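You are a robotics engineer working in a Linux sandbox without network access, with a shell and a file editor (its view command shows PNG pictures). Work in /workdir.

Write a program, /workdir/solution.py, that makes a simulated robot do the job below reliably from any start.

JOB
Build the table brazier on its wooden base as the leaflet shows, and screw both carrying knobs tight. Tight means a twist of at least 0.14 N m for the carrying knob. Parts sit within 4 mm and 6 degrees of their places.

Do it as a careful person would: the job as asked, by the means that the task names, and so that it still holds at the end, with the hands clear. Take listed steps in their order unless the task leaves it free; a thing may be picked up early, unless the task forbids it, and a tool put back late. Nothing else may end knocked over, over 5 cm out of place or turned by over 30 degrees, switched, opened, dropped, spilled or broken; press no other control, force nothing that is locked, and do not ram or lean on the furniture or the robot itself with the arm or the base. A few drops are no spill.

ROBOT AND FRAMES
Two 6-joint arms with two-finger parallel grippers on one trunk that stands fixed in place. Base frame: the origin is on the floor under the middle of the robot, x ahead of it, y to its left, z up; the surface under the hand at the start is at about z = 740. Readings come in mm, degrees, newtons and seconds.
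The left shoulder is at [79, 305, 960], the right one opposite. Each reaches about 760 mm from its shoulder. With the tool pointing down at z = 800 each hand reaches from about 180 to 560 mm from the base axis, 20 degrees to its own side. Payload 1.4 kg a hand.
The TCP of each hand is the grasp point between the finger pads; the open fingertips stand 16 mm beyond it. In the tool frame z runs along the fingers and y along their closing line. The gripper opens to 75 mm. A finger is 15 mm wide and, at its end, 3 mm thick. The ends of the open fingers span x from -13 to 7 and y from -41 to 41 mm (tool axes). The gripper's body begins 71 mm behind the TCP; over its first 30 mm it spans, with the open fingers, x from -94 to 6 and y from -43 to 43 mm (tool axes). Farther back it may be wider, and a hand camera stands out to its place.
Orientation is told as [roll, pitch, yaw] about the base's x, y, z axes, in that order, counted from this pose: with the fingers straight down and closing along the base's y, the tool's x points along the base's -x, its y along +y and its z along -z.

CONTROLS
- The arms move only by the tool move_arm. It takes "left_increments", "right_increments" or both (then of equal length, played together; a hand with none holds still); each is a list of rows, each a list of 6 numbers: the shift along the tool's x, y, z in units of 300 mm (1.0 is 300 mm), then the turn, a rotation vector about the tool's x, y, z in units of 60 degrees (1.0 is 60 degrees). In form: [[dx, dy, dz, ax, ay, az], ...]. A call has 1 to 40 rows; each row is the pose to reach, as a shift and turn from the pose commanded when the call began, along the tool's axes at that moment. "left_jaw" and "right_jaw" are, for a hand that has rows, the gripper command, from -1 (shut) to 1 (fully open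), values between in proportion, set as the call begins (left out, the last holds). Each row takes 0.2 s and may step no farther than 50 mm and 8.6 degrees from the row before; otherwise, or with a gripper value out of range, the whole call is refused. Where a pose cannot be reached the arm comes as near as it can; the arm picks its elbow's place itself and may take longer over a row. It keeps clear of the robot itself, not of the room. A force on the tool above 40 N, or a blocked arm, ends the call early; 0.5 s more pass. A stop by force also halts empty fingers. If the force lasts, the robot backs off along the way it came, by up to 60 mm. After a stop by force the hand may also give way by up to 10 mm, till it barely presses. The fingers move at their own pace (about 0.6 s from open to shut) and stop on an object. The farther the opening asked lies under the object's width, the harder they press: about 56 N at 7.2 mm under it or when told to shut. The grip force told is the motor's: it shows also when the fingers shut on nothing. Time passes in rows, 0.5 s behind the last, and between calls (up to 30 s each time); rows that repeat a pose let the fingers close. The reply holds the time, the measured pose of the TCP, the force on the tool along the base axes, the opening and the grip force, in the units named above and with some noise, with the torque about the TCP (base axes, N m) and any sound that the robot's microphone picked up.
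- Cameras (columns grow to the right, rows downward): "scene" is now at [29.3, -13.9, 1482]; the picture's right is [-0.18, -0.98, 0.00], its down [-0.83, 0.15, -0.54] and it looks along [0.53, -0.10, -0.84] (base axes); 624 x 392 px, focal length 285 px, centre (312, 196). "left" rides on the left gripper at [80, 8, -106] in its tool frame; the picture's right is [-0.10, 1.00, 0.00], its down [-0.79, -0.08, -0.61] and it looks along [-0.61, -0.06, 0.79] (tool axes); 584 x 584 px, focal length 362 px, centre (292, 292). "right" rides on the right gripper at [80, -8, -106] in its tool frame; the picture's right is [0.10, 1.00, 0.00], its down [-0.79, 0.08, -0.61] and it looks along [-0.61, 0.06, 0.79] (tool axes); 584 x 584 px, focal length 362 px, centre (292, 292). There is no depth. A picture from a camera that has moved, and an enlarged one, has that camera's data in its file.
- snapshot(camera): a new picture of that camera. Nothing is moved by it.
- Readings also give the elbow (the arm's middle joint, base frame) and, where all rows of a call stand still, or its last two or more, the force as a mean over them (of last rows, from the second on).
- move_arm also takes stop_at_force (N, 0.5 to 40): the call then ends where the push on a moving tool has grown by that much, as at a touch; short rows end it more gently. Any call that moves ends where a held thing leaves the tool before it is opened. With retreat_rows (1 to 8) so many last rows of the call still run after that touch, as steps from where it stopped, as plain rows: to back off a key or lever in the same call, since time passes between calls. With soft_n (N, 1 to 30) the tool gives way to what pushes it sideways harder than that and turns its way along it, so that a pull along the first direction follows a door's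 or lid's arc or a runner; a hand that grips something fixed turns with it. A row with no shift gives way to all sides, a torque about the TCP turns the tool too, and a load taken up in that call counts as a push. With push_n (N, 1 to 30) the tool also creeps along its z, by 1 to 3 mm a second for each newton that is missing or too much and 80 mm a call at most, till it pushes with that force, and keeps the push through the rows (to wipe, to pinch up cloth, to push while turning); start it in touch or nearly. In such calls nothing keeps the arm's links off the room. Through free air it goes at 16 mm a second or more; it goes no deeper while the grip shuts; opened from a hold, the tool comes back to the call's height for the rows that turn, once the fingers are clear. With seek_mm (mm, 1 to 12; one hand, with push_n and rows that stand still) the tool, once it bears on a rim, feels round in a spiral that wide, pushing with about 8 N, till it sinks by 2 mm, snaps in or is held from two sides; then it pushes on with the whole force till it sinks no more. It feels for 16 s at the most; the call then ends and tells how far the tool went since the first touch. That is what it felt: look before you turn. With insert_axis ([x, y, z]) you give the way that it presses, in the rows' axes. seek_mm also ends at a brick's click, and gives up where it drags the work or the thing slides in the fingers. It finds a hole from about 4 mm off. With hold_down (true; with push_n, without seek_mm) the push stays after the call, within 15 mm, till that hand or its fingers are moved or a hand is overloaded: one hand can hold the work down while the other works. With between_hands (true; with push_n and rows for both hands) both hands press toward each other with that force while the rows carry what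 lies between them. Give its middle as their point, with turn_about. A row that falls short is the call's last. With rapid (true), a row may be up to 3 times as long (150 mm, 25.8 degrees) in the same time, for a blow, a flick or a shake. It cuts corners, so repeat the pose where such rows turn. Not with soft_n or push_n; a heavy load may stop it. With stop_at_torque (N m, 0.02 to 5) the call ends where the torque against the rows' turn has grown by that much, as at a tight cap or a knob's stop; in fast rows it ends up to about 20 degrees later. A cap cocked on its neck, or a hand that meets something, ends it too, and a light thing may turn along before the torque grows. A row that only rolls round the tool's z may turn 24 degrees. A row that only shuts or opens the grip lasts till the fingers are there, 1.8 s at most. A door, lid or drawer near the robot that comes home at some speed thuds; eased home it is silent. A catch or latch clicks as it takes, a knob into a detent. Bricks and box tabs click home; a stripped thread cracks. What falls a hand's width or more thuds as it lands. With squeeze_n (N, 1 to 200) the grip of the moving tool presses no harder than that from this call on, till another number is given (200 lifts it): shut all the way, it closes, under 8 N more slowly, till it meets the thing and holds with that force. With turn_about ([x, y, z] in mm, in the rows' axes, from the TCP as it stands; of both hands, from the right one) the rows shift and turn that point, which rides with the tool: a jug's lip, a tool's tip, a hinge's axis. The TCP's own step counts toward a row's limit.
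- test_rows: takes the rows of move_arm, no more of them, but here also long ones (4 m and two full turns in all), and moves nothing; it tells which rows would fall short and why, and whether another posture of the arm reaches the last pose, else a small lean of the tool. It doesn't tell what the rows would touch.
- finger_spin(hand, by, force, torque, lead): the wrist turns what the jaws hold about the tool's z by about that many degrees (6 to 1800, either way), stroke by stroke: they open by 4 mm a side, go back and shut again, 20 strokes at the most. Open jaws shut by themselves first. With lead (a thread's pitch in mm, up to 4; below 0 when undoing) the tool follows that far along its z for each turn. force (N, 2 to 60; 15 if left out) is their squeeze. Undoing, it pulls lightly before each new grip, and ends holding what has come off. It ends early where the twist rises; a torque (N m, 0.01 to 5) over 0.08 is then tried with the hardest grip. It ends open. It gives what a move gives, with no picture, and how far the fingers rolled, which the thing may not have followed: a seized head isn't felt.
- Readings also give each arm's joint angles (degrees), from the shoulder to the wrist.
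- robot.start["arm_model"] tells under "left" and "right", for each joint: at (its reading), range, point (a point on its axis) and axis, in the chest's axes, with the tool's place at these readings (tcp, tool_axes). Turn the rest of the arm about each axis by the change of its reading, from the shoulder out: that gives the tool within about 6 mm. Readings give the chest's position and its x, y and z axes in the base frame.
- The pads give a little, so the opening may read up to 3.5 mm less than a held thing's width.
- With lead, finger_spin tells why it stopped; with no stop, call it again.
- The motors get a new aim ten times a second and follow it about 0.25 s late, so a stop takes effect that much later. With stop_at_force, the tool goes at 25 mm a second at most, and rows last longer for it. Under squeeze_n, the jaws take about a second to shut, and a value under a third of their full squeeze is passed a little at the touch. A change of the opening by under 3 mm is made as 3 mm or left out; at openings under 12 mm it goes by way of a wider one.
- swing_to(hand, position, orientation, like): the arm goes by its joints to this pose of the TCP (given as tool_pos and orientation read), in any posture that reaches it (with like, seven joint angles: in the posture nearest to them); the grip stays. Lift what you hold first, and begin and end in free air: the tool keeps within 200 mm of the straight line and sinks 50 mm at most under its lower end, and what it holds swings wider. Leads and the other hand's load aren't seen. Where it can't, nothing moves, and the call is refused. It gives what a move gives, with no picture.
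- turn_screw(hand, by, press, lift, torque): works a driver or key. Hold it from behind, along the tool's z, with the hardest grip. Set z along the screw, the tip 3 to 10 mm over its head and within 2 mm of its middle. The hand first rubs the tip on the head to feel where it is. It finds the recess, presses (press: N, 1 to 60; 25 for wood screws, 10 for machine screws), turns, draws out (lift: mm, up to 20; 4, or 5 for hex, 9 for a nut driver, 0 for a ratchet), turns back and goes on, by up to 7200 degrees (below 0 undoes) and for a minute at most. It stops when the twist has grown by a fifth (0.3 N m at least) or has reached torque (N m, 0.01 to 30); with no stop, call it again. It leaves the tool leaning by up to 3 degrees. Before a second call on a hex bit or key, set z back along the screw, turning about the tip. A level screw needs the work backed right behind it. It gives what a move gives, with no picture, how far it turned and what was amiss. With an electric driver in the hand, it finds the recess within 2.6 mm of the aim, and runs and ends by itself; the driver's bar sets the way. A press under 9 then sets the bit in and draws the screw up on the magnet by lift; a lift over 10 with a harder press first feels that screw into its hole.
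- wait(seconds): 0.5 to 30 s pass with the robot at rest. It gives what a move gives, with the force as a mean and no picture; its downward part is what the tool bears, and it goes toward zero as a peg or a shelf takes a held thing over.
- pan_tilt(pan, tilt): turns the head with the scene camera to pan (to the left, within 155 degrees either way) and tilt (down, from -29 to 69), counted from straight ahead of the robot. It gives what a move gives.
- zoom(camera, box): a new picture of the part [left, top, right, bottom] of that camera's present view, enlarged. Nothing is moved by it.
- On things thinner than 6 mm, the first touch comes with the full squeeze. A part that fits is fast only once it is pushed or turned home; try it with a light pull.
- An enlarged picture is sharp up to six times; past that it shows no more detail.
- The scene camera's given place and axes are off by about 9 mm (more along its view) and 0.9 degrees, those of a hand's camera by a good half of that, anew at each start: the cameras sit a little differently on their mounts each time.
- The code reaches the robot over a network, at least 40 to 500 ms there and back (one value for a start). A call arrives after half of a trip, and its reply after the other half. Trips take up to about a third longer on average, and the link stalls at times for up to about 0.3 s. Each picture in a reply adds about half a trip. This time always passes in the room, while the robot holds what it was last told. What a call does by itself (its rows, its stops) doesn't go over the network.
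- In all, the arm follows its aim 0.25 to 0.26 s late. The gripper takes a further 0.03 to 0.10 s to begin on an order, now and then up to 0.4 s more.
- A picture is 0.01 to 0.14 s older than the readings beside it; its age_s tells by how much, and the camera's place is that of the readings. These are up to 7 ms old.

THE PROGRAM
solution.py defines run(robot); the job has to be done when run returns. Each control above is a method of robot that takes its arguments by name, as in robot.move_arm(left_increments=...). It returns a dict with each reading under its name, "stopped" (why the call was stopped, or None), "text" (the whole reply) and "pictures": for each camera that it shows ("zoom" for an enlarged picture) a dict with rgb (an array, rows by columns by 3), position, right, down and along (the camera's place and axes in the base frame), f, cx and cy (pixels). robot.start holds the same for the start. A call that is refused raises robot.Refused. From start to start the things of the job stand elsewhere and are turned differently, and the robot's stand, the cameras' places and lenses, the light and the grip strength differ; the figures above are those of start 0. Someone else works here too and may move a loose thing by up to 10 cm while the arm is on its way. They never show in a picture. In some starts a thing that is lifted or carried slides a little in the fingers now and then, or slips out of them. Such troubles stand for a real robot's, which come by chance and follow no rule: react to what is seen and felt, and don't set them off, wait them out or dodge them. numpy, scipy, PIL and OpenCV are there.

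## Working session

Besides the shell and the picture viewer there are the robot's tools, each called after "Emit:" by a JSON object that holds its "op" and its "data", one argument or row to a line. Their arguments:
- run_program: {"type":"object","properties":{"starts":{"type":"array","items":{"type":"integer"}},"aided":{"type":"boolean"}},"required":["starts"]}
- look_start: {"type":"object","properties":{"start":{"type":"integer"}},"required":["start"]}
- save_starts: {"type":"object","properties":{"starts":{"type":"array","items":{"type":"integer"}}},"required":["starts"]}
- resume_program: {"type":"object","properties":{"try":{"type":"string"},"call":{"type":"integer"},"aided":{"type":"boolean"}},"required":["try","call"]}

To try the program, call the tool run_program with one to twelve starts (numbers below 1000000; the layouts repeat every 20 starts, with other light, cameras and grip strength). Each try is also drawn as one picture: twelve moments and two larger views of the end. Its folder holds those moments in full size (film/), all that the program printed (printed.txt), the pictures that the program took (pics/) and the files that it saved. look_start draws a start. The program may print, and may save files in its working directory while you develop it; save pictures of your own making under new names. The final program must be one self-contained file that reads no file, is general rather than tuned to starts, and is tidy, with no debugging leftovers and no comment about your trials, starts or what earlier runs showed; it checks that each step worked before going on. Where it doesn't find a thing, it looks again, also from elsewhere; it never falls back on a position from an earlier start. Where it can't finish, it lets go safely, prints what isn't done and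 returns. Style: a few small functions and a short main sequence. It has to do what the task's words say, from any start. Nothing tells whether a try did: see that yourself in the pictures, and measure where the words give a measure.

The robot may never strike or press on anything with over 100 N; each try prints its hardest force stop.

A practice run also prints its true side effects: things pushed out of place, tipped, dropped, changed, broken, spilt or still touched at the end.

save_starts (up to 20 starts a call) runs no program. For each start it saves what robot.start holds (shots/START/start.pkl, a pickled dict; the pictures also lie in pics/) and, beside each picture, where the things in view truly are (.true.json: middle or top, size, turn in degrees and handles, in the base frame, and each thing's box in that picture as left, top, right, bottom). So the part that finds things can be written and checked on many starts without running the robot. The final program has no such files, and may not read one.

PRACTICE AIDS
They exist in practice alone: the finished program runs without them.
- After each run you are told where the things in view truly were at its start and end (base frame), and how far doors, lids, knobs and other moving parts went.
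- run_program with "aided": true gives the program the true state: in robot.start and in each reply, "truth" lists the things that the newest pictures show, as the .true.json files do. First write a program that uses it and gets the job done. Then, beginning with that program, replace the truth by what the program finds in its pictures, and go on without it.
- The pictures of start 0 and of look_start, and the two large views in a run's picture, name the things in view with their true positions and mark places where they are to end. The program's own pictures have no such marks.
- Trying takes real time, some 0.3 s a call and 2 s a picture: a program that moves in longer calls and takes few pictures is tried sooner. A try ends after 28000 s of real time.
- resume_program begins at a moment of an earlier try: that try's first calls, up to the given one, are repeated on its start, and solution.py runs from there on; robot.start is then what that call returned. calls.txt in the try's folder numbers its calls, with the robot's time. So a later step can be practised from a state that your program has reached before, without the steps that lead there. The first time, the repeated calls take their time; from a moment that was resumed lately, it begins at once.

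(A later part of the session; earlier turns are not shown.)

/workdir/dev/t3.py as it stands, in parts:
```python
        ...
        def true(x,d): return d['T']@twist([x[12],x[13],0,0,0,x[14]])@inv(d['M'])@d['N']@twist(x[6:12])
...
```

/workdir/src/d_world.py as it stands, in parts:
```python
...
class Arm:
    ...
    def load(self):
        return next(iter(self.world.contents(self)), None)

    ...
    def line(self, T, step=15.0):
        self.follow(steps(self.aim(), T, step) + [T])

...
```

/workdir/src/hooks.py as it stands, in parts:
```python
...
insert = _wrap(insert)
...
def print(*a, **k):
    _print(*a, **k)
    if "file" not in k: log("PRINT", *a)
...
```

```bash
cd /workdir; cat src/f_steps.py
```

```text
# ---------------------------------------------------------------- the parts and their places

BRICK, END_PLATE, SIDE_PLATE, BAR, KNOB = ORDER = "firebrick", "end plate", "side plate", "grill bar", "carrying knob"
HALF_TURNS = [np.eye(4), turn("z", 180)]
PLATE_PLAY, BAR_PLAY = (0.7, 0.4, 0.3, 2, 0.2, 0.3), (0.7, 0.6, 0.4, 0.1, 0.2, 0.3)


class Part(Body):
    """side: the hand that fits it. grip: height of the TCP in it. Lifted by `rise` it is clear of its
    place; below `snag` nothing can catch it any more. play: how far it may lie off in its holder.
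    turns: the turns that leave it the same."""

    def __init__(self, name, shape, size, grip, rise, snag, play, turns=HALF_TURNS, bottom=0.0):
        super().__init__(name, shape, size, bottom)
        self.grip, self.rise, self.snag, self.play, self.turns = grip, rise, snag, play, turns
        self.width, self.side, self.place, self.done = size[1], None, None, False

    def grasp(self, tilt):
        """The tool's pose in the part's frame."""
        return shift(z=self.grip) @ DOWN @ turn("y", tilt)


def make_parts():
    rolls = [T @ turn("x", roll) for T in HALF_TURNS for roll in range(-40, 41, 5)]
    spins = [turn("z", angle) for angle in range(0, 360, 15)]
    kinds = [
        ((BRICK, shape_of((YELLOW, [block(48.5, 27, 0, 22)])), (97, 54, 22), 24, 22, 2.4, (0.7, 0.7, 0.3, 0.3, 0.3, 0.4)),
         [(side, shift(-51 * side, v, 24)) for side in (1, -1) for v in (35, -35)]),
        ((END_PLATE, end_plate_shape(), (172, 3, 84), 76, 22, 7, PLATE_PLAY),
         [(1, shift(u, 0, 24) @ turn("z", 90)) for u in (106, -106)]),
        ((SIDE_PLATE, side_plate_shape(), (240, 3, 62), 56, 75, 15, PLATE_PLAY),
         [(1, shift(0, v, 33)) for v in (74, -74)]),
        ((BAR, bar_shape(), (240, 10, 10), 2, 10, 10, BAR_PLAY, rolls, -5),
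         [(-1, shift(0, 57.5 - 23 * k, 106)) for k in range(6)]),
        ((KNOB, knob_shape(), (32, 32, 37), 36, 15, 10, (0.7, 0.7, 2.5, 0.7, 0.7, 0.1), spins),
         [(side, shift(-150 * side, 0, 20.5) @ turn("z", 90 + 80 * side)) for side in (1, -1)])]
    for kind, places in kinds:
        for side, place in places:
            part = Part(*kind)
            part.side, part.place = side, place
            yield part


def make_things(world):
    world.base = world.add(Body("base", base_shape(), (350, 192, 30)))
    plate_rack = world.add(Body("plate rack", plate_rack_shape(), (140, 184, 30)))
    bar_rack = world.add(Body("bar rack", bar_rack_shape(), (160, 224, 27)))
    for part in make_parts():
        world.add(part)
    for k, plate in enumerate(parts_of(world, END_PLATE, SIDE_PLATE)):
        plate.holder, plate.rel = plate_rack, shift(0, 46 * k - 69, 10)
    for k, bar in enumerate(parts_of(world, BAR)):
        bar.holder, bar.rel = bar_rack, shift(0, 40 * k - 100, 27)


def parts_of(world, *names):
    return [body for body in world.bodies if body.name in (names or ORDER)]


def loose_parts(world, *names):
    return [part for part in parts_of(world, *names) if part.holder is None]


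def survey(world):
    """Finds everything that stands on the table and gives each hand the loose parts on its side."""
    search(world, world.contents(None))
    for name in (BRICK, KNOB):
        parts = loose_parts(world, name)
        for part, slot in zip(parts, sorted((part.slot for part in parts), key=lambda slot: -world.x[slot[1]])):
            part.slot = slot


def calibrate(world, arm):
    """Looks at the base from a few sides, which tells the filter the joints' offsets."""
    target = move(world.pose(world.base), (-60 * arm.side, 0, 25))
    for yaw, tilt in ((25, 15), (70, 0), (-10, 25), (45, 0)):
        axes = turn("z", -yaw * arm.side) @ DOWN @ turn("y", -tilt)
        arm.travel(pose(target) @ axes @ shift(60, 0, -140))
        world.measure(arm.look(), world.base)
    arm.calibrated = True
    arm.go_home()


# ---------------------------------------------------------------- taking and setting down

def ease(world, arm, part, T, tilt, rise, opening):
    """How well the hand can hold the part at T and `rise` above it: joint freedom and room round it."""
    tool = T @ part.grasp(tilt)
    score = min(arm.freedom(tool), arm.freedom(shift(z=rise) @ tool), 8)
    if score > 0:
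        points = move(tool, hand_points(opening))
        score = min(score, world.gap(points, without=[part, part.holder, world.base]).min() - 2)
    return score - 0.1 * np.degrees(np.arccos(min(1, T[2, 2])))


def easiest(world, arm, part, poses, tilt, rise, opening):
    return max(((ease(world, arm, part, T, tilt, rise, opening), T) for T in poses), key=lambda pair: pair[0])


def opening_for(part):
    return min(75, part.width + (9 if part.name == BAR else 22))


def plan_grip(world, arm, part, goals=(), rise=25):
    """The tilt of the hand, the part's turn for the grip and the goal that suit each other best, if any do."""
    plans, now = [], world.pose(part)
    for tilt in (0, -8, -16, -24, 8, 16) if part.name != KNOB else (0,):
        score, here = easiest(world, arm, part, [now @ S for S in part.turns], tilt, 24, opening_for(part))
        goal = None
        if goals and score > -4:
            later, goal = easiest(world, arm, part, goals, tilt, rise, part.width + 8)
            score = min(score, later) + 0.2 * max(score, later)
        plans.append((score - 0.1 * abs(tilt), tilt, inv(now) @ here, goal))
    score, *plan = max(plans, key=lambda plan: plan[0])
    return plan if score > -4 else None


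def reach_for(world, arm, part, grasp, opening):
    """Looks twice on the way down and brings the open fingers round the part; gives the tool's aim."""
    world.hands_away(but=[arm])
    arm.jaws(75)
    arm.travel(shift(z=65) @ world.pose(part) @ grasp)
    T = world.locate(arm.look(), part, doubt=6) @ grasp
    if part.holder is not world.base:
        arm.line(arm.drawn_in(shift(z=part.middle[2] + part.half[2] - part.grip + 28) @ T))
        T = world.locate(arm.look(), part) @ grasp
    arm.jaws(opening)
    arm.settle(arm.drawn_in(shift(z=24) @ T), 1.6)
    arm.settle(T, 1.3, step=8)
    return T


def pick(world, arm, part, tilt, here):
    T = reach_for(world, arm, part, here @ part.grasp(tilt), opening_for(part))
    arm.jaws(0)
    if not arm.grips(part.width):
        raise Trouble(f"a {part.name} was not gripped")
    off = between(arm.pose, T) * (1, 0, 1, 0, 1, 0)
    part.holder, part.rel = arm, twist(off) @ inv(part.grasp(tilt))
    arm.settle(arm.drawn_in(shift(z=30) @ arm.pose), 3, step=6)
    check_hold(arm)


def check_hold(arm):
    if not arm.grips(arm.load.width):
        raise Trouble(f"a {arm.load.name} has left the fingers")


def look_past_load(arm):
    """Measures how the part lies between the fingers and gives the view with the part masked."""
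    check_hold(arm)
    part, view = arm.load, arm.look()
    slip = 0.2 if part.name in (SIDE_PLATE, BAR) else 2  # the camera does not see their ends
    cov = spread(slip, 0.4, slip, 0.3, 0.75 * slip, 0.3)
    M, _, share = fit(view, part.shape.untinted().placed(part.rel), arm.mount, cov, view.mask)
    if share > FOUND:
        part.rel = inv(arm.mount) @ M @ part.rel
    view.mask = view.covered(part.shape.solids, arm.mount @ part.rel)
    return view


def let_go(arm):
    """Hands the part's weight over, opens the fingers a little and draws them up."""
    arm.relax()
    arm.jaws(arm.width + 9)
    arm.line(arm.drawn_in(shift(z=32) @ arm.aim()), 8)


def set_down(world, arm, spot):
    part = arm.load
    arm.travel(shift(z=25) @ spot @ inv(part.rel))
    look_past_load(arm)
    arm.settle(shift(z=8) @ spot @ inv(part.rel), 2)
    arm.line(shift(z=-4) @ spot @ inv(part.rel), 4)
    world.put(part, arm.pose @ part.rel, doubt=3)
    let_go(arm)
    world.measure(arm.look(), part)


# ---------------------------------------------------------------- bringing things into reach

def free_spots(world, part, near, reserved):
    """Places on the table with room round them, those near a point first."""
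    front, right, left = world.table
    grid = box(np.arange(front + 25, 560, 10), np.arange(right + 90, left - 90, 10), [TABLE])
    options = []
    for yaw in (0, 90):
        points = grid[:, None] + move(turn("z", yaw), part.points)
        room = np.min([world.gap(points, without=[part])] + [body.gap(T, points) for body, T in reserved], 0).min(1)
        cost = norm(grid[:, :2] - near, axis=1) - 6 * np.minimum(room, 40)
        fits = (room > 14) & (points[..., 0].min(1) > front + 8)
        options += [(c, on_table(x, y, yaw)) for c, (x, y, _) in zip(cost[fits], grid[fits])]
    return [T for _, T in sorted(options, key=lambda option: option[0])]


def in_the_way(world, part, reserved):
    points = move(world.pose(part), part.points)
    return any(body.gap(T, points).min() < 12 for body, T in reserved)


def move_aside(world, part, reserved):
    """Moves a loose part out of the reserved room and into reach of the hand that is to fit it."""
    own, other = world.arms[part.side], world.arms[-part.side]
    for _ in range(3):
        reached = plan_grip(world, own, part)
        if reached and not in_the_way(world, part, reserved):
            return
        arm, near = (own, (330, 380 * part.side)) if reached else (other, (300, 0))
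        spots = free_spots(world, part, near, reserved if reached else [])[:300:3]
        plan = next(filter(None, (plan_grip(world, arm, part, [T @ S for S in part.turns]) for T in spots)), None)
        if not plan:
            break
        pick(world, arm, part, *plan[:2])
        set_down(world, arm, plan[2])
    raise Trouble(f"there is no room for a {part.name}")


def sweep(world, body, goal):
    """The room that a thing and its contents pass through when it slides to the goal."""
    way = [world.pose(body)] + steps(world.pose(body), goal, 20)
    return [(body, T) for T in way] + [(part, T @ part.rel) for T in way for part in world.contents(body)]


def way_is_clear(world, body, goal):
    """Whether the slide keeps on the table and away from the base and the racks."""
    skip = [body] + world.contents(body) + loose_parts(world)
    gaps = [world.gap(move(T, b.points), skip).min() for b, T in sweep(world, body, goal)]
    now = min(world.gap(move(world.pose(b), b.points), skip).min() for b in [body] + world.contents(body))
    return min(gaps) > min(12, now - 1) and move(goal, body.points)[:, 0].min() > world.table[0] - 10


def handle(world, arm, body, goal):
    """Where on the base or a rack the hand can grip it for this slide, and how wide the grip is."""
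    points, width = {"base": ([(-106 * arm.side, -33, 48)], 12), "bar rack": ([(-67, -108, 30), (67, -108, 30)], 16),
                     "plate rack": ([(-48, -77, 32), (48, -77, 32)], 24)}[body.name]
    options = []
    for point, tilt in product(points, (10, 20, 28, 34, 40)):
        grasp = pose(point) @ turn("z", 90) @ DOWN @ turn("y", -tilt)
        tools = [T @ grasp for T in (world.pose(body), goal, shift(z=25) @ world.pose(body))]
        room = world.gap(move(tools[0], hand_points(width + 24)), [body]).min()
        options.append((min(*map(arm.freedom, tools), room, 8) - 0.05 * tilt, grasp))
    score, grasp = max(options, key=lambda option: option[0])
    return (grasp, width) if score > -2.5 else None


def slide(world, body, goal, arms):
    """Grips the base or a rack with those hands that reach it and slides it to the goal."""
    grips = {arm: grip for arm in arms if (grip := handle(world, arm, body, goal))}
    if not grips:
        raise Trouble(f"the {body.name} is out of reach")
    world.hands_away(but=grips)
    for arm, (grasp, width) in grips.items():
        arm.jaws(width + 30)
        arm.travel(shift(z=50) @ world.pose(body) @ grasp)
        T = world.measure(arm.look(), body, doubt=6)
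        arm.settle(arm.drawn_in(shift(z=25) @ T @ grasp), 2)
        arm.settle(T @ grasp, 1.5, step=8)
        arm.jaws(0)
        if not arm.grips(width):
            raise Trouble(f"the {body.name} was not gripped")
    aim = now = world.pose(body)
    grasps = {arm: inv(now) @ arm.pose for arm in grips}
    for _ in range(4):
        way = steps(aim, aim @ twist(between(now, goal)), 9, 2)[:40]
        stopped, aim = world.move({arm: [T @ grasps[arm] for T in way] for arm in grips}), way[-1]
        seen = np.mean([between(goal, arm.pose @ inv(grasps[arm])) for arm in grips], 0)
        now = goal @ twist(seen * (1, 1, 0, 0, 0, 1))
        if stopped or norm(seen[:2]) < 5:
            break
    world.put(body, now, doubt=6)
    for arm in grips:
        arm.relax()
    for arm, (grasp, width) in grips.items():
        arm.jaws(width + 24)
        arm.line(arm.drawn_in(shift(z=50) @ arm.aim()))
        world.measure(arm.look(), body)


def clear_way(world, body, goal):
    reserved = sweep(world, body, goal)
    for part in sorted(loose_parts(world), key=lambda part: (part.name != BRICK, -abs(world.pose(part)[1, 3]))):
        if body is world.base or in_the_way(world, part, reserved):
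            move_aside(world, part, reserved)


def bring_base(world):
    """Slides the base to where both hands can work on all of it."""
    base = world.base
    options = [(abs(x - 385) + abs(y - 30) + 3 * abs(yaw + 90), on_table(x, y, yaw))
               for x, y, yaw in product(range(385, 440, 10), range(-20, 90, 10), (-96, -90, -84))]
    goal = next((T for _, T in sorted(options, key=lambda option: option[0]) if way_is_clear(world, base, T)), None)
    if goal is None:
        raise Trouble("there is no room to bring the base into reach")
    for _ in range(4):
        if norm(between(world.pose(base), goal) * (1, 1, 0, 0, 0, 3)) < 16:
            return
        clear_way(world, base, goal)
        slide(world, base, goal, world.arms.values())
    raise Trouble("the base did not slide into reach")


def bring_rack(world, arm, rack):
    """Slides a rack nearer, by no more than its last part needs."""
    start, last = world.pose(rack), world.contents(rack)[-1]
    options = [(norm((dx, dy, 2 * yaw)), shift(-dx, dy) @ start @ turn("z", yaw))
               for dx, dy, yaw in product(range(10, 200, 10), range(-60, 61, 20), (-10, 0, 10))]
    for _, goal in sorted(options, key=lambda option: option[0]):
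        poses = [shift(x=10) @ goal @ last.rel @ S for S in last.turns]
        if easiest(world, arm, last, poses, 0, 24, 0)[0] > -3 and way_is_clear(world, rack, goal):
            clear_way(world, rack, goal)
            rack.origin = start if rack.origin is None else rack.origin
            return slide(world, rack, goal, [arm])
    raise Trouble(f"there is no room to bring the {rack.name} into reach")


def astray(world):
    """The racks that have been slid and are not back yet."""
    return [rack for rack in world.bodies
            if rack.origin is not None and norm(between(world.pose(rack), rack.origin)) > 25]


def return_racks(world):
    for _ in range(3):
        for rack in astray(world):
            slide(world, rack, rack.origin, [world.arms[1 if rack.name == "plate rack" else -1]])
```

```bash
cd /workdir; cat src/g_build.py; cat resume.py; cat lg.sh; cat dev/off.py
```

```text
# ---------------------------------------------------------------- fitting the parts

NUDGES = sorted(((i + j / 2, 0.87 * j) for i in range(-3, 4) for j in range(-2, 3)),
                key=lambda nudge: norm(np.multiply(nudge, (1, 1.4))))[:17]


def way_in(part, place, height):
    """Where the part is to be at this height over its place. A brick starts well clear of the end
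    wall of its pocket and is then led down along that wall."""
    outward = np.interp(height, (10, 15), (8, -2.7)) if part.name == BRICK else 0
    return shift(outward * np.sign(place[0, 3]), 0, height) @ place


def lower(arm, base, place, top):
    """Lowers the part from `top` over its place until it is in or caught; gives the height left."""
    part = arm.load
    for height in np.linspace(top, -4.5, int(top / 9) + 2)[1:]:
        arm.line(base @ way_in(part, place, height) @ inv(part.rel), 3)
        left = between(base @ place, arm.pose @ part.rel)[2]
        if left > height + 9:
            break
    check_hold(arm)
    return left


def insert(world, arm, place):
    """Lines the held part up by sight and lowers it; where it catches, lifts it and tries a little aside."""
    part = arm.load
    pitch = 1.6 if part.name == KNOB else 2.6
    arm.travel(world.pose(world.base) @ way_in(part, place, part.rise + 18) @ inv(part.rel))
    heights = (part.rise + 10, part.rise + 4)
    for nudge in NUDGES:
        aim = place @ shift(*np.multiply(nudge, pitch))
        for height in heights:
            base = world.measure(look_past_load(arm), world.base)
            corners = move(part.rel, block(*part.half[:2], 0, 0))
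            arm.settle(base @ way_in(part, aim, height) @ inv(part.rel), 0.43 * pitch, corners)
        left = lower(arm, base, aim, height)
        if left < part.snag:
            return
        heights = (left + 7 if part.name in (SIDE_PLATE, KNOB) else part.rise + 6,)
        arm.settle(base @ way_in(part, aim, heights[0] + 2) @ inv(part.rel), 3, step=6)
    raise Trouble(f"a {part.name} does not go into its place")


def fetch(world, part, goals):
    """Takes the part with a hand that can also put it in; gives that arm."""
    arms = [world.arms[side] for side in ((part.side, -part.side) if part.name == BRICK else (part.side,))]
    for _ in range(3):
        for arm in arms:
            if plan := plan_grip(world, arm, part, goals, part.rise + 10):
                pick(world, arm, part, *plan[:2])
                return arm
        if part.holder is None:
            move_aside(world, part, [])
        elif part.holder is not world.base:
            bring_rack(world, arms[0], part.holder)
    raise Trouble(f"a {part.name} is out of reach")


def mount(world, part):
    places = [part.place @ S for S in HALF_TURNS[:1 if part.name == KNOB else 2]]
    base = world.pose(world.base)
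    arm = part.holder if isinstance(part.holder, Arm) else fetch(world, part, [base @ place for place in places])
    place = max(places, key=lambda place: arm.freedom(base @ place @ inv(part.rel)))
    insert(world, arm, place)
    part.holder, part.rel = world.base, place @ shift(z=6 * (part.name == KNOB))
    let_go(arm)
    arm.jaws(75)
    try:
        world.locate(arm.look(), part)
    except Trouble:
        world.put(part, world.pose(part))
        raise


def crooked_bars(world):
    """Measures the bars' lengthwise places from the head; gives those that have to be set anew."""
    world.hands_away()
    world.look_over()
    view = world.zoom(world.pose(world.base) @ shift(z=70), 150)
    base = world.measure(view, world.base)
    for bar in parts_of(world, BAR):
        world.locate_in(view, base, bar, (4,) + BAR_PLAY[1:])
    return [bar for bar in parts_of(world, BAR) if abs(bar.rel[0, 3]) > 2.4]


# ---------------------------------------------------------------- screwing the knobs down

def roll_lag(arm):
    """Degrees by which the wrist's roll is held back from its clockwise turn."""
    return -between(arm.command, arm.told)[5]


def is_tight(arm, idle):
    """Grips hard and leads the wrist a few degrees on, which limits the twist to about 0.4 N m.
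    idle: the lag and the torque that a freely running knob gives."""
    arm.jaws(0)
    if not arm.grips(32):
        raise Trouble(f"a {KNOB} has come off its stud")
    for _ in range(3):
        arm.roll([3 + idle[0] - roll_lag(arm)] * 2)
        if roll_lag(arm) < idle[0] + 0.9:
            return False
    return roll_lag(arm) > idle[0] + 2 and arm.torque > idle[1] + 0.18


def begin_stroke(world, arm, knob):
    """Sets the open fingers round the knob; gives how far they can roll from there past the bars' ends."""
    axis = reach_for(world, arm, knob, knob.grasp(0), 44)[:3, 3] - (0, 0, knob.rel[2, 3] - knob.place[2, 3] - 3)
    square = yaw_of(world.pose(world.base)) + 90 + 90 * knob.side
    tools = [T for yaw in range(25, -26, -1) if arm.freedom(T := pose(axis) @ turn("z", square + yaw) @ DOWN) > 1][:46]
    if len(tools) < 12:
        raise Trouble(f"there is no room to turn a {KNOB}")
    arm.settle(tools[len(tools) // 2], 1)
    arm.roll([-(len(tools) // 2)])
    return len(tools) - 1


def tighten(world, knob):
    """Turns the knob in short strokes, with a grip so light that it slips at the stop, then makes it fast."""
    arm = world.arms[knob.side]
    stroke, felt = begin_stroke(world, arm, knob), []
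    start = arm.command
    for k in range(int(4000 / stroke)):
        arm.roll([0, 0, stroke / 2, stroke], 29.7)
        felt.append((roll_lag(arm), arm.torque))
        arm.roll(np.linspace(0, between(arm.command, start)[5], 3), 38)
        idle = np.median(felt, 0)
        if k % 16 == 15 or k > 3 and felt[-1][0] > idle[0] + 0.5:
            if is_tight(arm, idle):
                let_go(arm)
                knob.rel = knob.place
                world.locate(arm.look(), knob)
                return knob.rel[2, 3] < knob.place[2, 3] + 3.5
            arm.roll([0, 0, between(arm.command, start)[5]], 38)
    raise Trouble(f"a {KNOB} does not come tight")


# ---------------------------------------------------------------- the job

def get_ready(world):
    for arm in world.arms.values():
        arm.line(arm.home, 30)
        arm.find_camera()
    make_things(world)


def fit_all(world, name):
    for part in parts_of(world, name):
        if not part.done:
            if name != KNOB or part.holder is not world.base:
                mount(world, part)
            part.done = name != KNOB or tighten(world, part)


def true_bars(world):
    for _ in range(4):
        crooked = crooked_bars(world)
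        if not crooked:
            return
        for bar in crooked:
            bar.done = False
        fit_all(world, BAR)
    raise Trouble("the grill bars do not lie evenly")


def build(world):
    """Does whatever is still left of the job."""
    if not world.table:
        survey(world)
        world.table = table_edges(world)
    for arm in world.arms.values():
        if not arm.calibrated:
            calibrate(world, arm)
    if not world.contents(world.base):
        bring_base(world)
    for name in ORDER:
        fit_all(world, name)
        if name in (BAR, KNOB):
            true_bars(world)
    return_racks(world)
    if undone(world):
        raise Trouble("the last check failed")


def recover(world):
    """Frees the hands that hold nothing, then looks where everything has got to."""
    for arm in world.arms.values():
        arm.note(world.robot.wait(seconds=0.5))
        if arm.load and not arm.grips(arm.load.width):
            world.put(arm.load, world.pose(arm.load))
        if not arm.load:
            arm.relax()
            arm.jaws(min(75, arm.width + 10))
    loaded = [arm for arm in world.arms.values() if arm.load]
    world.hands_away(but=loaded)
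    if not loaded:
        survey(world)


def undone(world):
    return ([f"a {part.name} is not {'tight' if part.name == KNOB else 'in its place'}"
             for part in parts_of(world) if not part.done] + [f"the {rack.name} is not back" for rack in astray(world)])


def leave(world):
    """Puts down what a hand still holds, returns the racks and takes the hands away."""
    for arm in world.arms.values():
        with suppress(Trouble):
            if arm.load and (spots := free_spots(world, arm.load, arm.pose[:2, 3], [])):
                spots = [T @ S @ shift(z=arm.load.half[2] - arm.load.middle[2]) for T in spots[:50] for S in HALF_TURNS]
                set_down(world, arm, max(spots, key=lambda T: min(5, arm.freedom(T @ inv(arm.load.rel)))))
    with suppress(Trouble):
        return_racks(world)
    for arm in world.arms.values():
        with suppress(Trouble):
            arm.go_home()


def carry_on(world):
    for attempt in range(10):
        try:
            if attempt:
                recover(world)
            build(world)
            break
        except Trouble as trouble:
            print("Setback:", trouble)
    leave(world)
    print("Not done: " + "; ".join(undone(world)) if undone(world) else "The brazier is built and both knobs are tight.")


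def run(robot):
    world = World(robot)
    get_ready(world)
    carry_on(world)
# usage: resume.py RUNNO CALL file_with_RESUME
import sys,glob,base64,subprocess
d=glob.glob(f'/workdir/runs/{int(sys.argv[1]):03d}_*')[0]
subprocess.run(['/workdir/src/build.sh','hooks.py'])
blob=base64.b64encode(open(f'{d}/state_{sys.argv[2]}.pkl','rb').read()).decode()
open('/workdir/solution.py','a').write(f'\nCALLS={sys.argv[2]}\n'+open(sys.argv[3]).read()+f'\nBLOB="{blob}"\n')
print(d.split('/')[-1],len(blob))
#!/bin/sh
# usage: lg.sh RUNDIR pattern before after
grep -n -m${5:-1} -B${3:-12} -A${4:-3} "$2" /workdir/runs/$1/log.txt | cut -d- -f2- | sed -E 's/ sd \[[^]]*\]//; s/ +/ /g; s/\[ /[/g' | cut -c1-170
# offline access to the dev build: g = namespace, load(run, call) -> world, pic(run, call)
import runpy, os, glob, json, base64, subprocess, numpy as np
from PIL import Image
os.chdir('/workdir/tmp')
src=''.join(open(f).read() for f in sorted(glob.glob('/workdir/src/[a-g]_*.py'))+['/workdir/src/hooks.py'])
open('/workdir/tmp/offsol.py','w').write(src)
import sys; sys.path.insert(0,'/workdir/tmp')
import offsol as g
from offsol import *
def rundir(run,start=None): return glob.glob(f'/workdir/runs/{run:03d}_start{"*" if start is None else start}')[0]
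def load(run,call,start=None): return g._load(None,base64.b64encode(open(f'{rundir(run,start)}/state_{call}.pkl','rb').read()),call)
def pic(run,call,start=None):
    d=rundir(run,start); calls=[int(l.split()[0]) for l in open(d+'/calls.txt') if l.split()[-1] in('snapshot','zoom')]
    fs=sorted((f for f in glob.glob(d+'/pics/*.png') if not os.path.basename(f).startswith('000')),key=lambda f:int(os.path.basename(f).split('_')[0]))
    f=fs[calls.index(call)-len(calls)]
    d=json.load(open(f[:-4]+'.json')); d['rgb']=np.array(Image.open(f).convert('RGB')); d['name']=f.split('_')[-1][:-4]
    return d
def view_of(w,run,call,start=None,width=75):
    p=pic(run,call,start); arm={'left':w.arms[1],'right':w.arms[-1]}.get(p['name'])
    v=View(p,arm)
    if arm:
        arm.told=v.told@arm.told_mount; arm.width=width
        v.mask=v.covered(finger_solids(width)+[GRIPPER_BODY],arm.mount)
    return v
```

```bash
cd /workdir; cat src/hooks.py; ls runs | tail -15; ls dev tmp | head -80
```

```text
# ================= development hooks (not part of the final program)
import pickle, time, traceback, functools
from PIL import Image
np.set_printoptions(precision=1, suppress=True, linewidth=200)
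_LOG = open("log.txt", "w"); _S = dict(calls=0, t=0, pic=0, world=None, fit=0, truth={})
import builtins
def log(*a): builtins.print(f"[{_S['calls']} {_S['t']:.0f}]", *a, file=_LOG, flush=True)
class _Robot:
    def __init__(s, r): s._r = r; s.start = r.start; s.Refused = r.Refused
    def __getattr__(s, k):
        f = getattr(s._r, k)
        def call(**kw):
            r = f(**kw); _S["calls"] += 1; _S["t"] = r.get("time_s", _S["t"]); _S["reply"] = r
            if r.get("stopped"): log("STOP", r["stopped"])
            for l in r["text"].split("\n"):
                if any(w in l for w in ("sound", "heard", "thud", "click", "crack", "short", "slip")): log("TEXT", l[:200])
            if r.get("truth"): _S["truth"] = r["truth"]
            return r
        return call
_vinit = View.__init__
def _vi(self, picture, arm=None): _vinit(self, picture, arm); self.rgb = picture["rgb"]; self.n = _S["calls"]
View.__init__ = _vi
_fit = fit
def fit(view, shape, M, cov, mask, screen=None):
    t = time.process_time(); r = _fit(view, shape, M, cov, mask, screen); _S["fit"] += 1
    line = Outline(view, shape, r[0], mask, screen)
    im = np.uint8(255 * np.clip(view.rgb / 255 * 1.3, 0, 1) ** .8); im[mask > 0] = im[mask > 0] * (.7, .7, 1)
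    for p in Outline(view, shape, M, mask, screen).uv[::3]: im[pixel(mask, p)] = (255, 0, 0)
    for p in line.uv: im[pixel(mask, p)] = (0, 255, 0)
    cv2.putText(im, f"{_S['fit']} {r[2]:.2f}", (4, 16), 0, .6, (255, 255, 0), 1)
    if SAVE: Image.fromarray(im).save(f"f{_S['fit']:03d}.jpg", quality=88)
    log(f"   fit {_S['fit']} n={len(shape.solids)} share {r[2]:.2f} w {line.weight.sum():.0f} d", between(M, r[0]), "sd", np.sqrt(np.diag(r[1])), f"{time.process_time() - t:.1f}s")
    return r
SAVE = True
def _name(a): return a.name if hasattr(a, "name") else (np.r_[a[:3, 3], yaw_of(a)].round() if getattr(a, "shape", 0) == (4, 4) else round(a, 1) if isinstance(a, (int, float)) else "")
def _wrap(f, after=None):
    @functools.wraps(f)
    def g(*a, **k):
        log(f.__name__, *[_name(x) for x in a])
        try: r = f(*a, **k)
        except Trouble as e: log("  TROUBLE in", f.__name__, e); raise
        if after: log("  ->", f.__name__, *after(r, *a))
        return r
    return g
import sys, types, zlib, base64, io, copyreg
class _P(pickle.Pickler):
    def persistent_id(s, o):
        if isinstance(o, type) and o.__name__ in ("World", "Arm", "Body", "Part", "Shape", "View"): return o.__name__
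        if isinstance(o, _Robot): return "robot"
        if isinstance(o, View): return "none"
class _U(pickle.Unpickler):
    def persistent_load(s, k): return _S["robot"] if k == "robot" else None if k == "none" else globals()[k]
def _save(tag):
    b = io.BytesIO(); _P(b, 1).dump(_S["world"])
    open(f"state_{_S['calls']}.pkl", "wb").write(zlib.compress(b.getvalue())); log("CHECKPOINT", tag, _S["calls"])
def _load(robot, blob, calls):
    _S["robot"] = robot; _S["calls"] = calls
    w = _S["world"] = _U(io.BytesIO(zlib.decompress(base64.b64decode(blob)))).load()
    return w
_settle = Arm.settle
def _st(self, T, tolerance=1.0, points=((0, 0, 0),), step=15.0):
    n = _S["calls"]; _settle(self, T, tolerance, points, step)
    log(f"   settle {_S['calls'] - n} err", between(T, self.pose), "bias", self.bias, "q", self.angles(T).round())
Arm.settle = _st
_winit = World.__init__
def _wi(self, robot): _winit(self, robot); _S["world"] = self
World.__init__ = _wi
find = _wrap(find, lambda r, w, b, *a: [r, _name(w.pose(b))])
survey = _wrap(survey); table_edges = _wrap(table_edges, lambda r, w: [np.array(r)])
calibrate = _wrap(calibrate, lambda r, w, a: [w.x[a.slot], np.sqrt(np.diag(w.cov))[a.slot], between(a.told_mount, a.mount)])
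pick = _wrap(pick, lambda r, w, a, *_: [a.width, between(DOWN, a.load.rel)])
set_down = _wrap(set_down); slide = _wrap(slide, lambda r, w, b, *a: [_name(w.pose(b))]); bring_rack = _wrap(bring_rack)
lower = _wrap(lower, lambda r, a, b, p, *_: [round(r, 1), between(b @ p, a.pose @ a.load.rel), "aim", p[:2, 3]])
insert = _wrap(insert)
_mount = _wrap(mount, lambda r, w, p: [min((between(p.place @ S, p.rel) for S in p.turns), key=norm)])
def mount(w, p): _save(p.name); return _mount(w, p)
_tighten = _wrap(tighten, lambda r, w, p: [r, between(p.place, p.rel)])
def tighten(w, p): _save("tighten"); return _tighten(w, p)
_recover = _wrap(recover)
def recover(w):
    _save("recover"); _S["recovers"] = _S.get("recovers", 0) + 1
    if _S["recovers"] > MAXREC: raise KeyboardInterrupt("too many setbacks")
    return _recover(w)
MAXREC = 4
_bring_base = bring_base
def bring_base(w): _save("bring_base"); return _bring_base(w)
_return_racks = _wrap(return_racks)
def return_racks(w): _save("return_racks"); return _return_racks(w)
is_tight = _wrap(is_tight, lambda r, a, idle: [r, "lag", round(roll_lag(a), 2), "T", a.torque, "idle", idle.round(2).tolist(), a.width])
crooked_bars = _wrap(crooked_bars, lambda r, w: [len(r), np.array([b.rel[:3, 3] - b.place[:3, 3] for b in parts_of(w, BAR)]).T.round(1).tolist()])
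_follow = Arm.follow
def _fo(self, poses, opening=None):
    _follow(self, poses, opening)
    if opening == 29.7: log("   stroke", round(roll_lag(self), 2), self.torque, self.width, _S["reply"][self.name + "_grip_force"], round(yaw_of(poses[0] @ DOWN)), round(yaw_of(poses[-1] @ DOWN)))
Arm.follow = _fo
_print = print
def print(*a, **k):
    _print(*a, **k)
    if "file" not in k: log("PRINT", *a)
_run = run
def run(robot):
    robot = _Robot(robot)
    try: RESUME(_load(robot, BLOB, CALLS)) if "RESUME" in globals() else _run(robot)
    except (Exception, KeyboardInterrupt): traceback.print_exc(limit=-3); log(traceback.format_exc())
    log("cpu", time.process_time())
016_start33
017_start33
018_start33
019_start40
019_start41
019_start42
019_start43
019_start44
019_start45
019_start46
019_start47
019_start48
019_start49
019_start50
019_start51
dev:
bundle.py
cal.pkl
e1.py
e2.py
e3.py
e4.py
e5.py
exp.py
fing.pkl
fit.py
kin.py
models.py
off.py
t1.py
t10.py
t11.py
t12.py
t13.py
t14.py
t15.py
t2.py
t3.py
t4.py
t5.py
t6.py
t7.py
t8.py
t9.py
vis.py

tmp:
a.png
b.png
common.py
log.txt
m.png
m0.png
m1.png
offsol.py
r1.py
r2.py
state_0.pkl
t1.py
t2.py
top.log
```

View /workdir/start0/pics/000_scene.png

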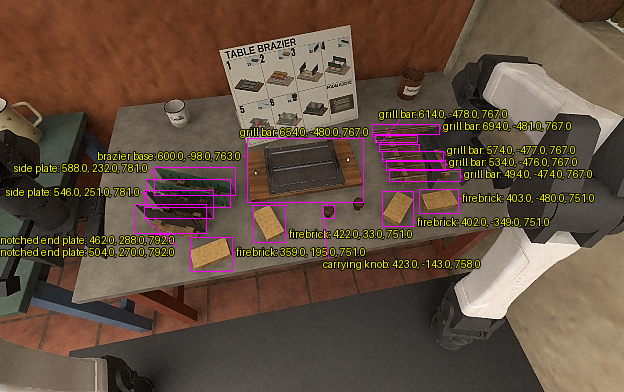

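```bash
cd /workdir; for s in 40 42 47 51; do echo == $s; cat runs/019_start$s/printed.txt | cut -c1-200 | head -12; done; ./lg.sh 019_start47 bring_rack 6 40
```

```text
== 40
Setback: there is no room to bring the base into reach
Setback: there is no room to bring the base into reach
Setback: there is no room to bring the base into reach
Setback: there is no room to bring the base into reach
Setback: there is no room to bring the base into reach
Traceback (most recent call last):
  File "solution.py", line 1390, in run
    carry_on(world)
    ~~~~~~~~^^^^^^^
  File "solution.py", line 1378, in carry_on
    recover(world)
    ~~~~~~~^^^^^^^
== 42
Setback: the firebrick is not where it was expected
Setback: the carrying knob is not where it was expected
Setback: the left arm stopped: stopped in row 1 (left hand): the force on the tool passed its limit at 40 N (the readings are from after the stop); the commanded pose is now the measured one
Setback: a grill bar was not gripped
Setback: a grill bar was not gripped
Traceback (most recent call last):
  File "solution.py", line 1390, in run
    carry_on(world)
    ~~~~~~~~^^^^^^^
  File "solution.py", line 1378, in carry_on
    recover(world)
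    ~~~~~~~^^^^^^^
== 47
Setback: the firebrick is not where it was expected
Setback: the left arm stopped: stopped in row 1 (left hand): the force on the tool passed its limit at 45 N (the readings are from after the stop); the commanded pose is now the measured one
Setback: the plate rack was not gripped
Setback: the left arm stopped: stopped in row 1 (left hand): the force on the tool passed its limit at 40 N (the readings are from after the stop); the commanded pose is now the measured one
Setback: the left arm stopped: stopped in row 4 (left hand): the force on the tool passed its limit at 40 N (the readings are from after the stop); the commanded pose is now the measured one
Traceback (most recent call last):
  File "solution.py", line 1390, in run
    carry_on(world)
    ~~~~~~~~^^^^^^^
  File "solution.py", line 1378, in carry_on
    recover(world)
    ~~~~~~~^^^^^^^
== 51
Setback: the left arm stopped: row 1 steps farther than a row can; nothing moved
Setback: the left arm stopped: row 1 steps farther than a row can; nothing moved
Setback: the left arm stopped: row 1 steps farther than a row can; nothing moved
Setback: the left arm stopped: row 1 steps farther than a row can; nothing moved
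Setback: the left arm stopped: row 1 steps farther than a row can; nothing moved
Traceback (most recent call last):
  File "solution.py", line 1390, in run
    carry_on(world)
    ~~~~~~~~^^^^^^^
  File "solution.py", line 1378, in carry_on
    recover(world)
    ~~~~~~~^^^^^^^
[299 550] -> lower 2.1 [-0.5 -0.8 2.1 -0.5 -0.9 0.2] aim [51. -35.]
[304 557] fit 86 n=22 share 0.52 w 1269 d [-0.5 -0.5 1.3 -0.3 -0.1 0.2] 0.7s
[304 557] fit 87 n=1 share 0.63 w 190 d [-0.2 -0. -0. 0. 0.3 0.1] 0.2s
[304 557] -> mount [-0.2 -0. -0. 0. 0.3 0.1]
[304 557] CHECKPOINT end plate 304
[304 557] mount end plate
228:[304 557] bring_rack left plate rack
[304 557] slide plate rack [514. 300. 740. -66.] 
[308 573] fit 88 n=61 share 0.58 w 830 d [-3.7 -1.1 -3.4 -0.6 0.6 -0. ] 0.7s
[310 577] STOP stopped in row 1 (left hand): the force on the tool passed its limit at 45 N (the readings are from after the stop); the commanded pose is now the measured
[310 577] TROUBLE in slide the left arm stopped: stopped in row 1 (left hand): the force on the tool passed its limit at 45 N (the readings are from after the stop); the 
[310 577] TROUBLE in bring_rack the left arm stopped: stopped in row 1 (left hand): the force on the tool passed its limit at 45 N (the readings are from after the stop);
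[310 577] TROUBLE in mount the left arm stopped: stopped in row 1 (left hand): the force on the tool passed its limit at 45 N (the readings are from after the stop); the 
[310 577] PRINT Setback: the left arm stopped: stopped in row 1 (left hand): the force on the tool passed its limit at 45 N (the readings are from after the stop); the co
[310 577] CHECKPOINT recover 310
[310 577] recover 
[317 591] survey 
[319 592] find base 
[320 592] fit 89 n=22 share 0.61 w 2700 d [0.8 -0.8 0.7 -0.1 0.1 -0. ] 0.7s
[320 592] -> find True [392. -20. 740. -89.]
[320 592] find plate rack 
[321 592] fit 90 n=61 share 0.56 w 1680 d [2.5 1.4 0.1 -0. -0.1 -0.2] 0.7s
[321 592] -> find True [556. 260. 740. -76.]
[321 592] find bar rack 
[322 592] fit 91 n=9 share 0.61 w 1420 d [0.1 0.2 -1.1 0.2 0.1 0. ] 0.5s
[322 592] -> find True [574. -455. 740. -99.]
[322 592] find carrying knob 
[323 592] fit 92 n=2 share 0.65 w 243 d [0. -0. 0.2 -0. 0. -0.6] 0.3s
[323 592] -> find True [280. 368. 740. -1.]
[323 592] find carrying knob 
[324 592] fit 93 n=2 share 0.65 w 245 d [-0. 0. 0.2 0. 0. -0.4] 0.3s
[324 592] -> find True [326. -338. 740. -1.]
[324 592] CHECKPOINT end plate 324
[324 592] mount end plate
[324 592] bring_rack left plate rack
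[324 592] slide plate rack [516. 300. 740. -66.] 
[327 607] fit 94 n=61 share 0.51 w 583 d [-1.7 -1. -1.8 -0.5 0.1 -0. ] 0.6s
[336 617] settle 9 err [-31. -9.7 -2.6 0.1 -4.6 0. ] bias [20. 20. 4.3 -5. 5. 2.8] q [-18. 33. 96. 21. -17. -24.]
[345 626] settle 9 err [-49.9 -9.3 -15.9 0.1 -6.3 -0. ] bias [20. 20. 20. -1.4 5. -0.5] q [-18. 36. 97. 17. -17. -24.]
[346 627] TROUBLE in slide the plate rack was not gripped
[346 627] TROUBLE in bring_rack the plate rack was not gripped
[346 627] TROUBLE in mount the plate rack was not gripped
[346 627] PRINT Setback: the plate rack was not gripped
[346 627] CHECKPOINT recover 346
[346 627] recover 
[353 644] survey 
[355 645] find base 
```

```bash
cd /workdir; ls shots/7 shots/7/pics; python -c "
import json,glob
f=glob.glob('shots/7/pics/*scene*.true.json')[0]
print(json.dumps(json.load(open(f)))[:2500])"; ls runs/019_start47/film
```

```text
shots/7:
pics
start.pkl

shots/7/pics:
000_left.json
000_left.png
000_left.true.json
000_right.json
000_right.png
000_right.true.json
000_scene.json
000_scene.png
000_scene.true.json
{"time_s": 0.0, "things": [{"name": "brazier base", "centre": [547.0, -76.0, 763.0], "size": [350.0, 192.0, 46.0], "yaw": -80.0, "tilt": 0, "foot_top_z": [740.0, 786.0], "box": [265, 151, 394, 214]}, {"name": "firebrick", "centre": [348.0, 319.0, 751.0], "size": [97.0, 54.0, 22.0], "yaw": 66.0, "tilt": 0, "foot_top_z": [740.0, 762.0], "box": [155, 235, 201, 269]}, {"name": "firebrick", "centre": [348.0, -20.0, 751.0], "size": [97.0, 54.0, 22.0], "yaw": 166.0, "tilt": 0, "foot_top_z": [740.0, 762.0], "box": [300, 228, 322, 269]}, {"name": "firebrick", "centre": [353.0, -208.0, 751.0], "size": [97.0, 54.0, 22.0], "yaw": -179.0, "tilt": 0, "foot_top_z": [740.0, 762.0], "box": [368, 226, 396, 264]}, {"name": "firebrick",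 "centre": [347.0, -453.0, 751.0], "size": [97.0, 54.0, 22.0], "yaw": 36.0, "tilt": 0, "foot_top_z": [740.0, 762.0], "box": [452, 224, 498, 265]}, {"name": "notched end plate", "centre": [490.0, 245.0, 792.0], "size": [172.0, 3.0, 84.0], "yaw": -76.0, "tilt": 0, "foot_top_z": [750.0, 834.0], "box": [201, 185, 246, 208]}, {"name": "side plate", "centre": [579.0, 267.0, 781.0], "size": [240.0, 3.0, 62.0], "yaw": -76.0, "tilt": 0, "foot_top_z": [750.0, 812.0]}, {"name": "notched end plate", "centre": [535.0, 256.0, 792.0], "size": [172.0, 3.0, 84.0], "yaw": -76.0, "tilt": 0, "foot_top_z": [750.0, 834.0]}, {"name": "side plate", "centre": [624.0, 278.0, 781.0], "size": [240.0, 3.0, 62.0], "yaw": -76.0, "tilt": 0, "foot_top_z": [750.0, 812.0]}, {"name": "grill bar", "centre": [477.0, -435.0, 767.0], "size": [240.0, 10.0, 10.0], "yaw": -99.0, "tilt": 9, "foot_top_z": [761.0, 773.0], "box": [412, 193, 500, 206]}, {"name": "grill bar", "centre": [516.0, -441.0, 767.0], "size": [240.0, 10.0, 10.0], "yaw": -99.0, "tilt": 9, "foot_top_z": [761.0, 773.0], "box": [411, 182, 497, 194]}, {"name": "grill bar", "centre": [556.0, -447.0, 767.0], "size": [240.0, 10.0, 10.0], "yaw": -99.0, "tilt": 9, "foot_top_z": [761.0, 773.0], "box": [410, 171, 494, 183]}, {"name": "grill bar", "centre": [595.0, -454.0, 767.0], "size": [240.0, 10.0, 10.0], "yaw": -99.0, "tilt": 9, "foot_top_z": [761.0, 773.0], "box": [410, 161, 491, 172]}, {"name": "grill bar", "centre": [635.0, -460.0, 767.0], "size": [240.0, 10.0, 10.0], "yaw": -99.0, "tilt": 9, "foot_top_z": [761.0, 773.0], "box": [409, 151, 488, 162]}, {"name": "grill bar", "centre": [674.0, -466.0, 767.0], "size": [240.0, 10.0, 10.0], "yaw": -99.0, "tilt": 9, "foot_top_z": [761.0, 773.0], "box": [408, 142, 486, 152]}, {"na
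00_0s.png
01_25s.png
02_62s.png
03_91s.png
04_122s.png
05_181s.png
06_228s.png
07_329s.png
08_398s.png
09_493s.png
10_645s.png
11_703s.png
```

```bash
cd /workdir; cat > dev/layouts.py <<'EOF'
import json,glob,numpy as np,cv2
from PIL import Image
def things(s):
    out={}
    for f in glob.glob(f'/workdir/shots/{s}/pics/*.true.json'):
        for t in json.load(open(f))['things']: out[(t['name'],tuple(t['centre']))]=t
    return list(out.values())
if __name__=='__main__':
  ims=[]
  for s in range(20):
    im=np.full((260,480,3),255,np.uint8); k=0.33
    P=lambda x,y:(int(240-y*k),int(290-x*k))
    for sd in (1,-1): cv2.circle(im,P(60,300*sd),int(500*k),(200,200,255),1)
    for x in range(200,800,100): cv2.line(im,P(x,-720),P(x,720),(230,230,230),1)
    for y in range(-600,601,200): cv2.line(im,P(100,y),P(850,y),(230,230,230),1)
    for t in things(s):
        c=np.array(t['centre'][:2]);a=np.radians(t['yaw']);R=np.array([[np.cos(a),-np.sin(a)],[np.sin(a),np.cos(a)]])
        pts=[P(*(c+R@(np.array(t['size'][:2])/2*q))) for q in ((1,1),(1,-1),(-1,-1),(-1,1))]
        col={'firebrick':(220,160,0),'side plate':(0,150,0),'carrying knob':(150,50,0),'brazier base':(255,0,0)}.get(t['name'],(0,0,0))
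        cv2.polylines(im,[np.array(pts)],True,col,1)
    cv2.putText(im,str(s),(5,20),0,.7,(0,0,255),2); cv2.rectangle(im,(0,0),(479,259),(0,0,0),1)
    ims.append(im)
  Image.fromarray(np.vstack([np.hstack(ims[i:i+4]) for i in range(0,20,4)])).save('/workdir/tmp/a.png')
EOF
python dev/layouts.py; python -c "
import sys; sys.path.insert(0,'dev')
from layouts import *
print(sorted(set(t['name'] for s in range(20) for t in things(s))))"
```

```text
['brazier base', 'carrying knob', 'firebrick', 'grill bar', 'notched end plate', 'side plate']
```

View /workdir/tmp/a.png

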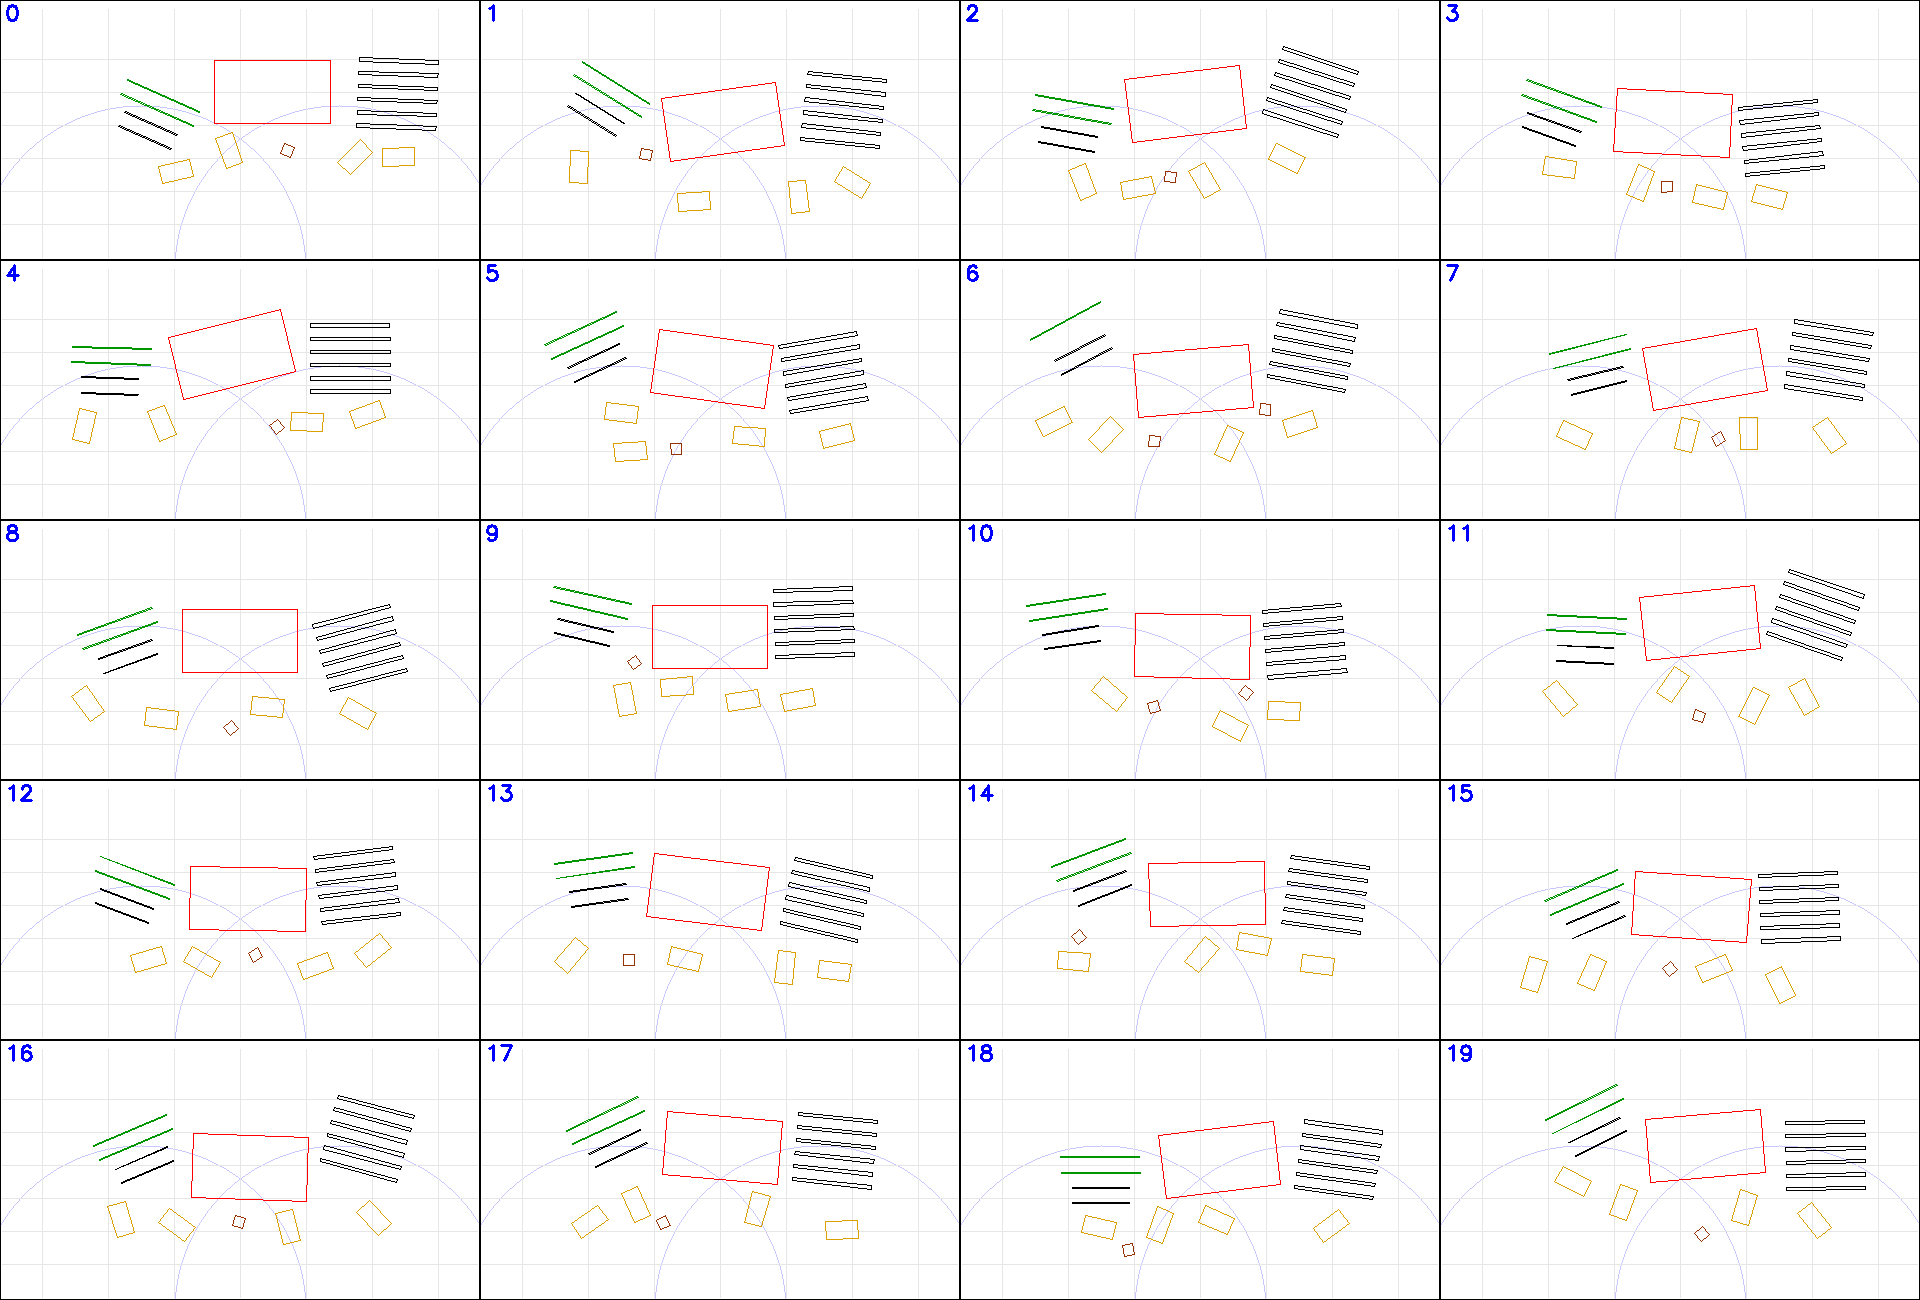

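```bash
cd /workdir; ./lg.sh 019_start42 "TROUBLE in pick the carrying" 8 50; echo; ./lg.sh 019_start42 "STOP" 8 2
```

```text
[225 453] -> mount [-0.2 0.1 0.2 -0. -0.1 0. ]
[225 453] CHECKPOINT firebrick 225
[225 453] mount firebrick
[225 453] pick left firebrick -8 [0. 0. 0. 180.]
[228 464] fit 72 n=1 share 0.74 w 221 d [3.9 -1.6 -2.9 -0. 0.1 -0.2] 0.3s
[230 467] fit 73 n=1 share 0.72 w 222 d [0.8 0.5 -2.2 0. 0.1 0. ] 0.3s
[233 472] settle 2 err [0.1 -0.9 -0.3 -0. 0.1 0. ] bias [0.8 0.6 1.6 -0.1 0.1 -0. ] q [11. 17. 118. 35. -3. -7.]
[242 483] settle 9 err [-2.7 -2.1 -1.8 1.1 -0.4 0.1] bias [15.1 14. 16.7 -5. 2.8 -1.6] q [11. 22. 120. 29. -3. -7.]
194:[243 484] STOP stopped in row 1 (left hand): the force on the tool passed its limit at 40 N (the readings are from after the stop); the commanded pose is now the meas
[243 484] TROUBLE in pick the left arm stopped: stopped in row 1 (left hand): the force on the tool passed its limit at 40 N (the readings are from after the stop); the c
[243 484] TROUBLE in mount the left arm stopped: stopped in row 1 (left hand): the force on the tool passed its limit at 40 N (the readings are from after the stop); the 
```

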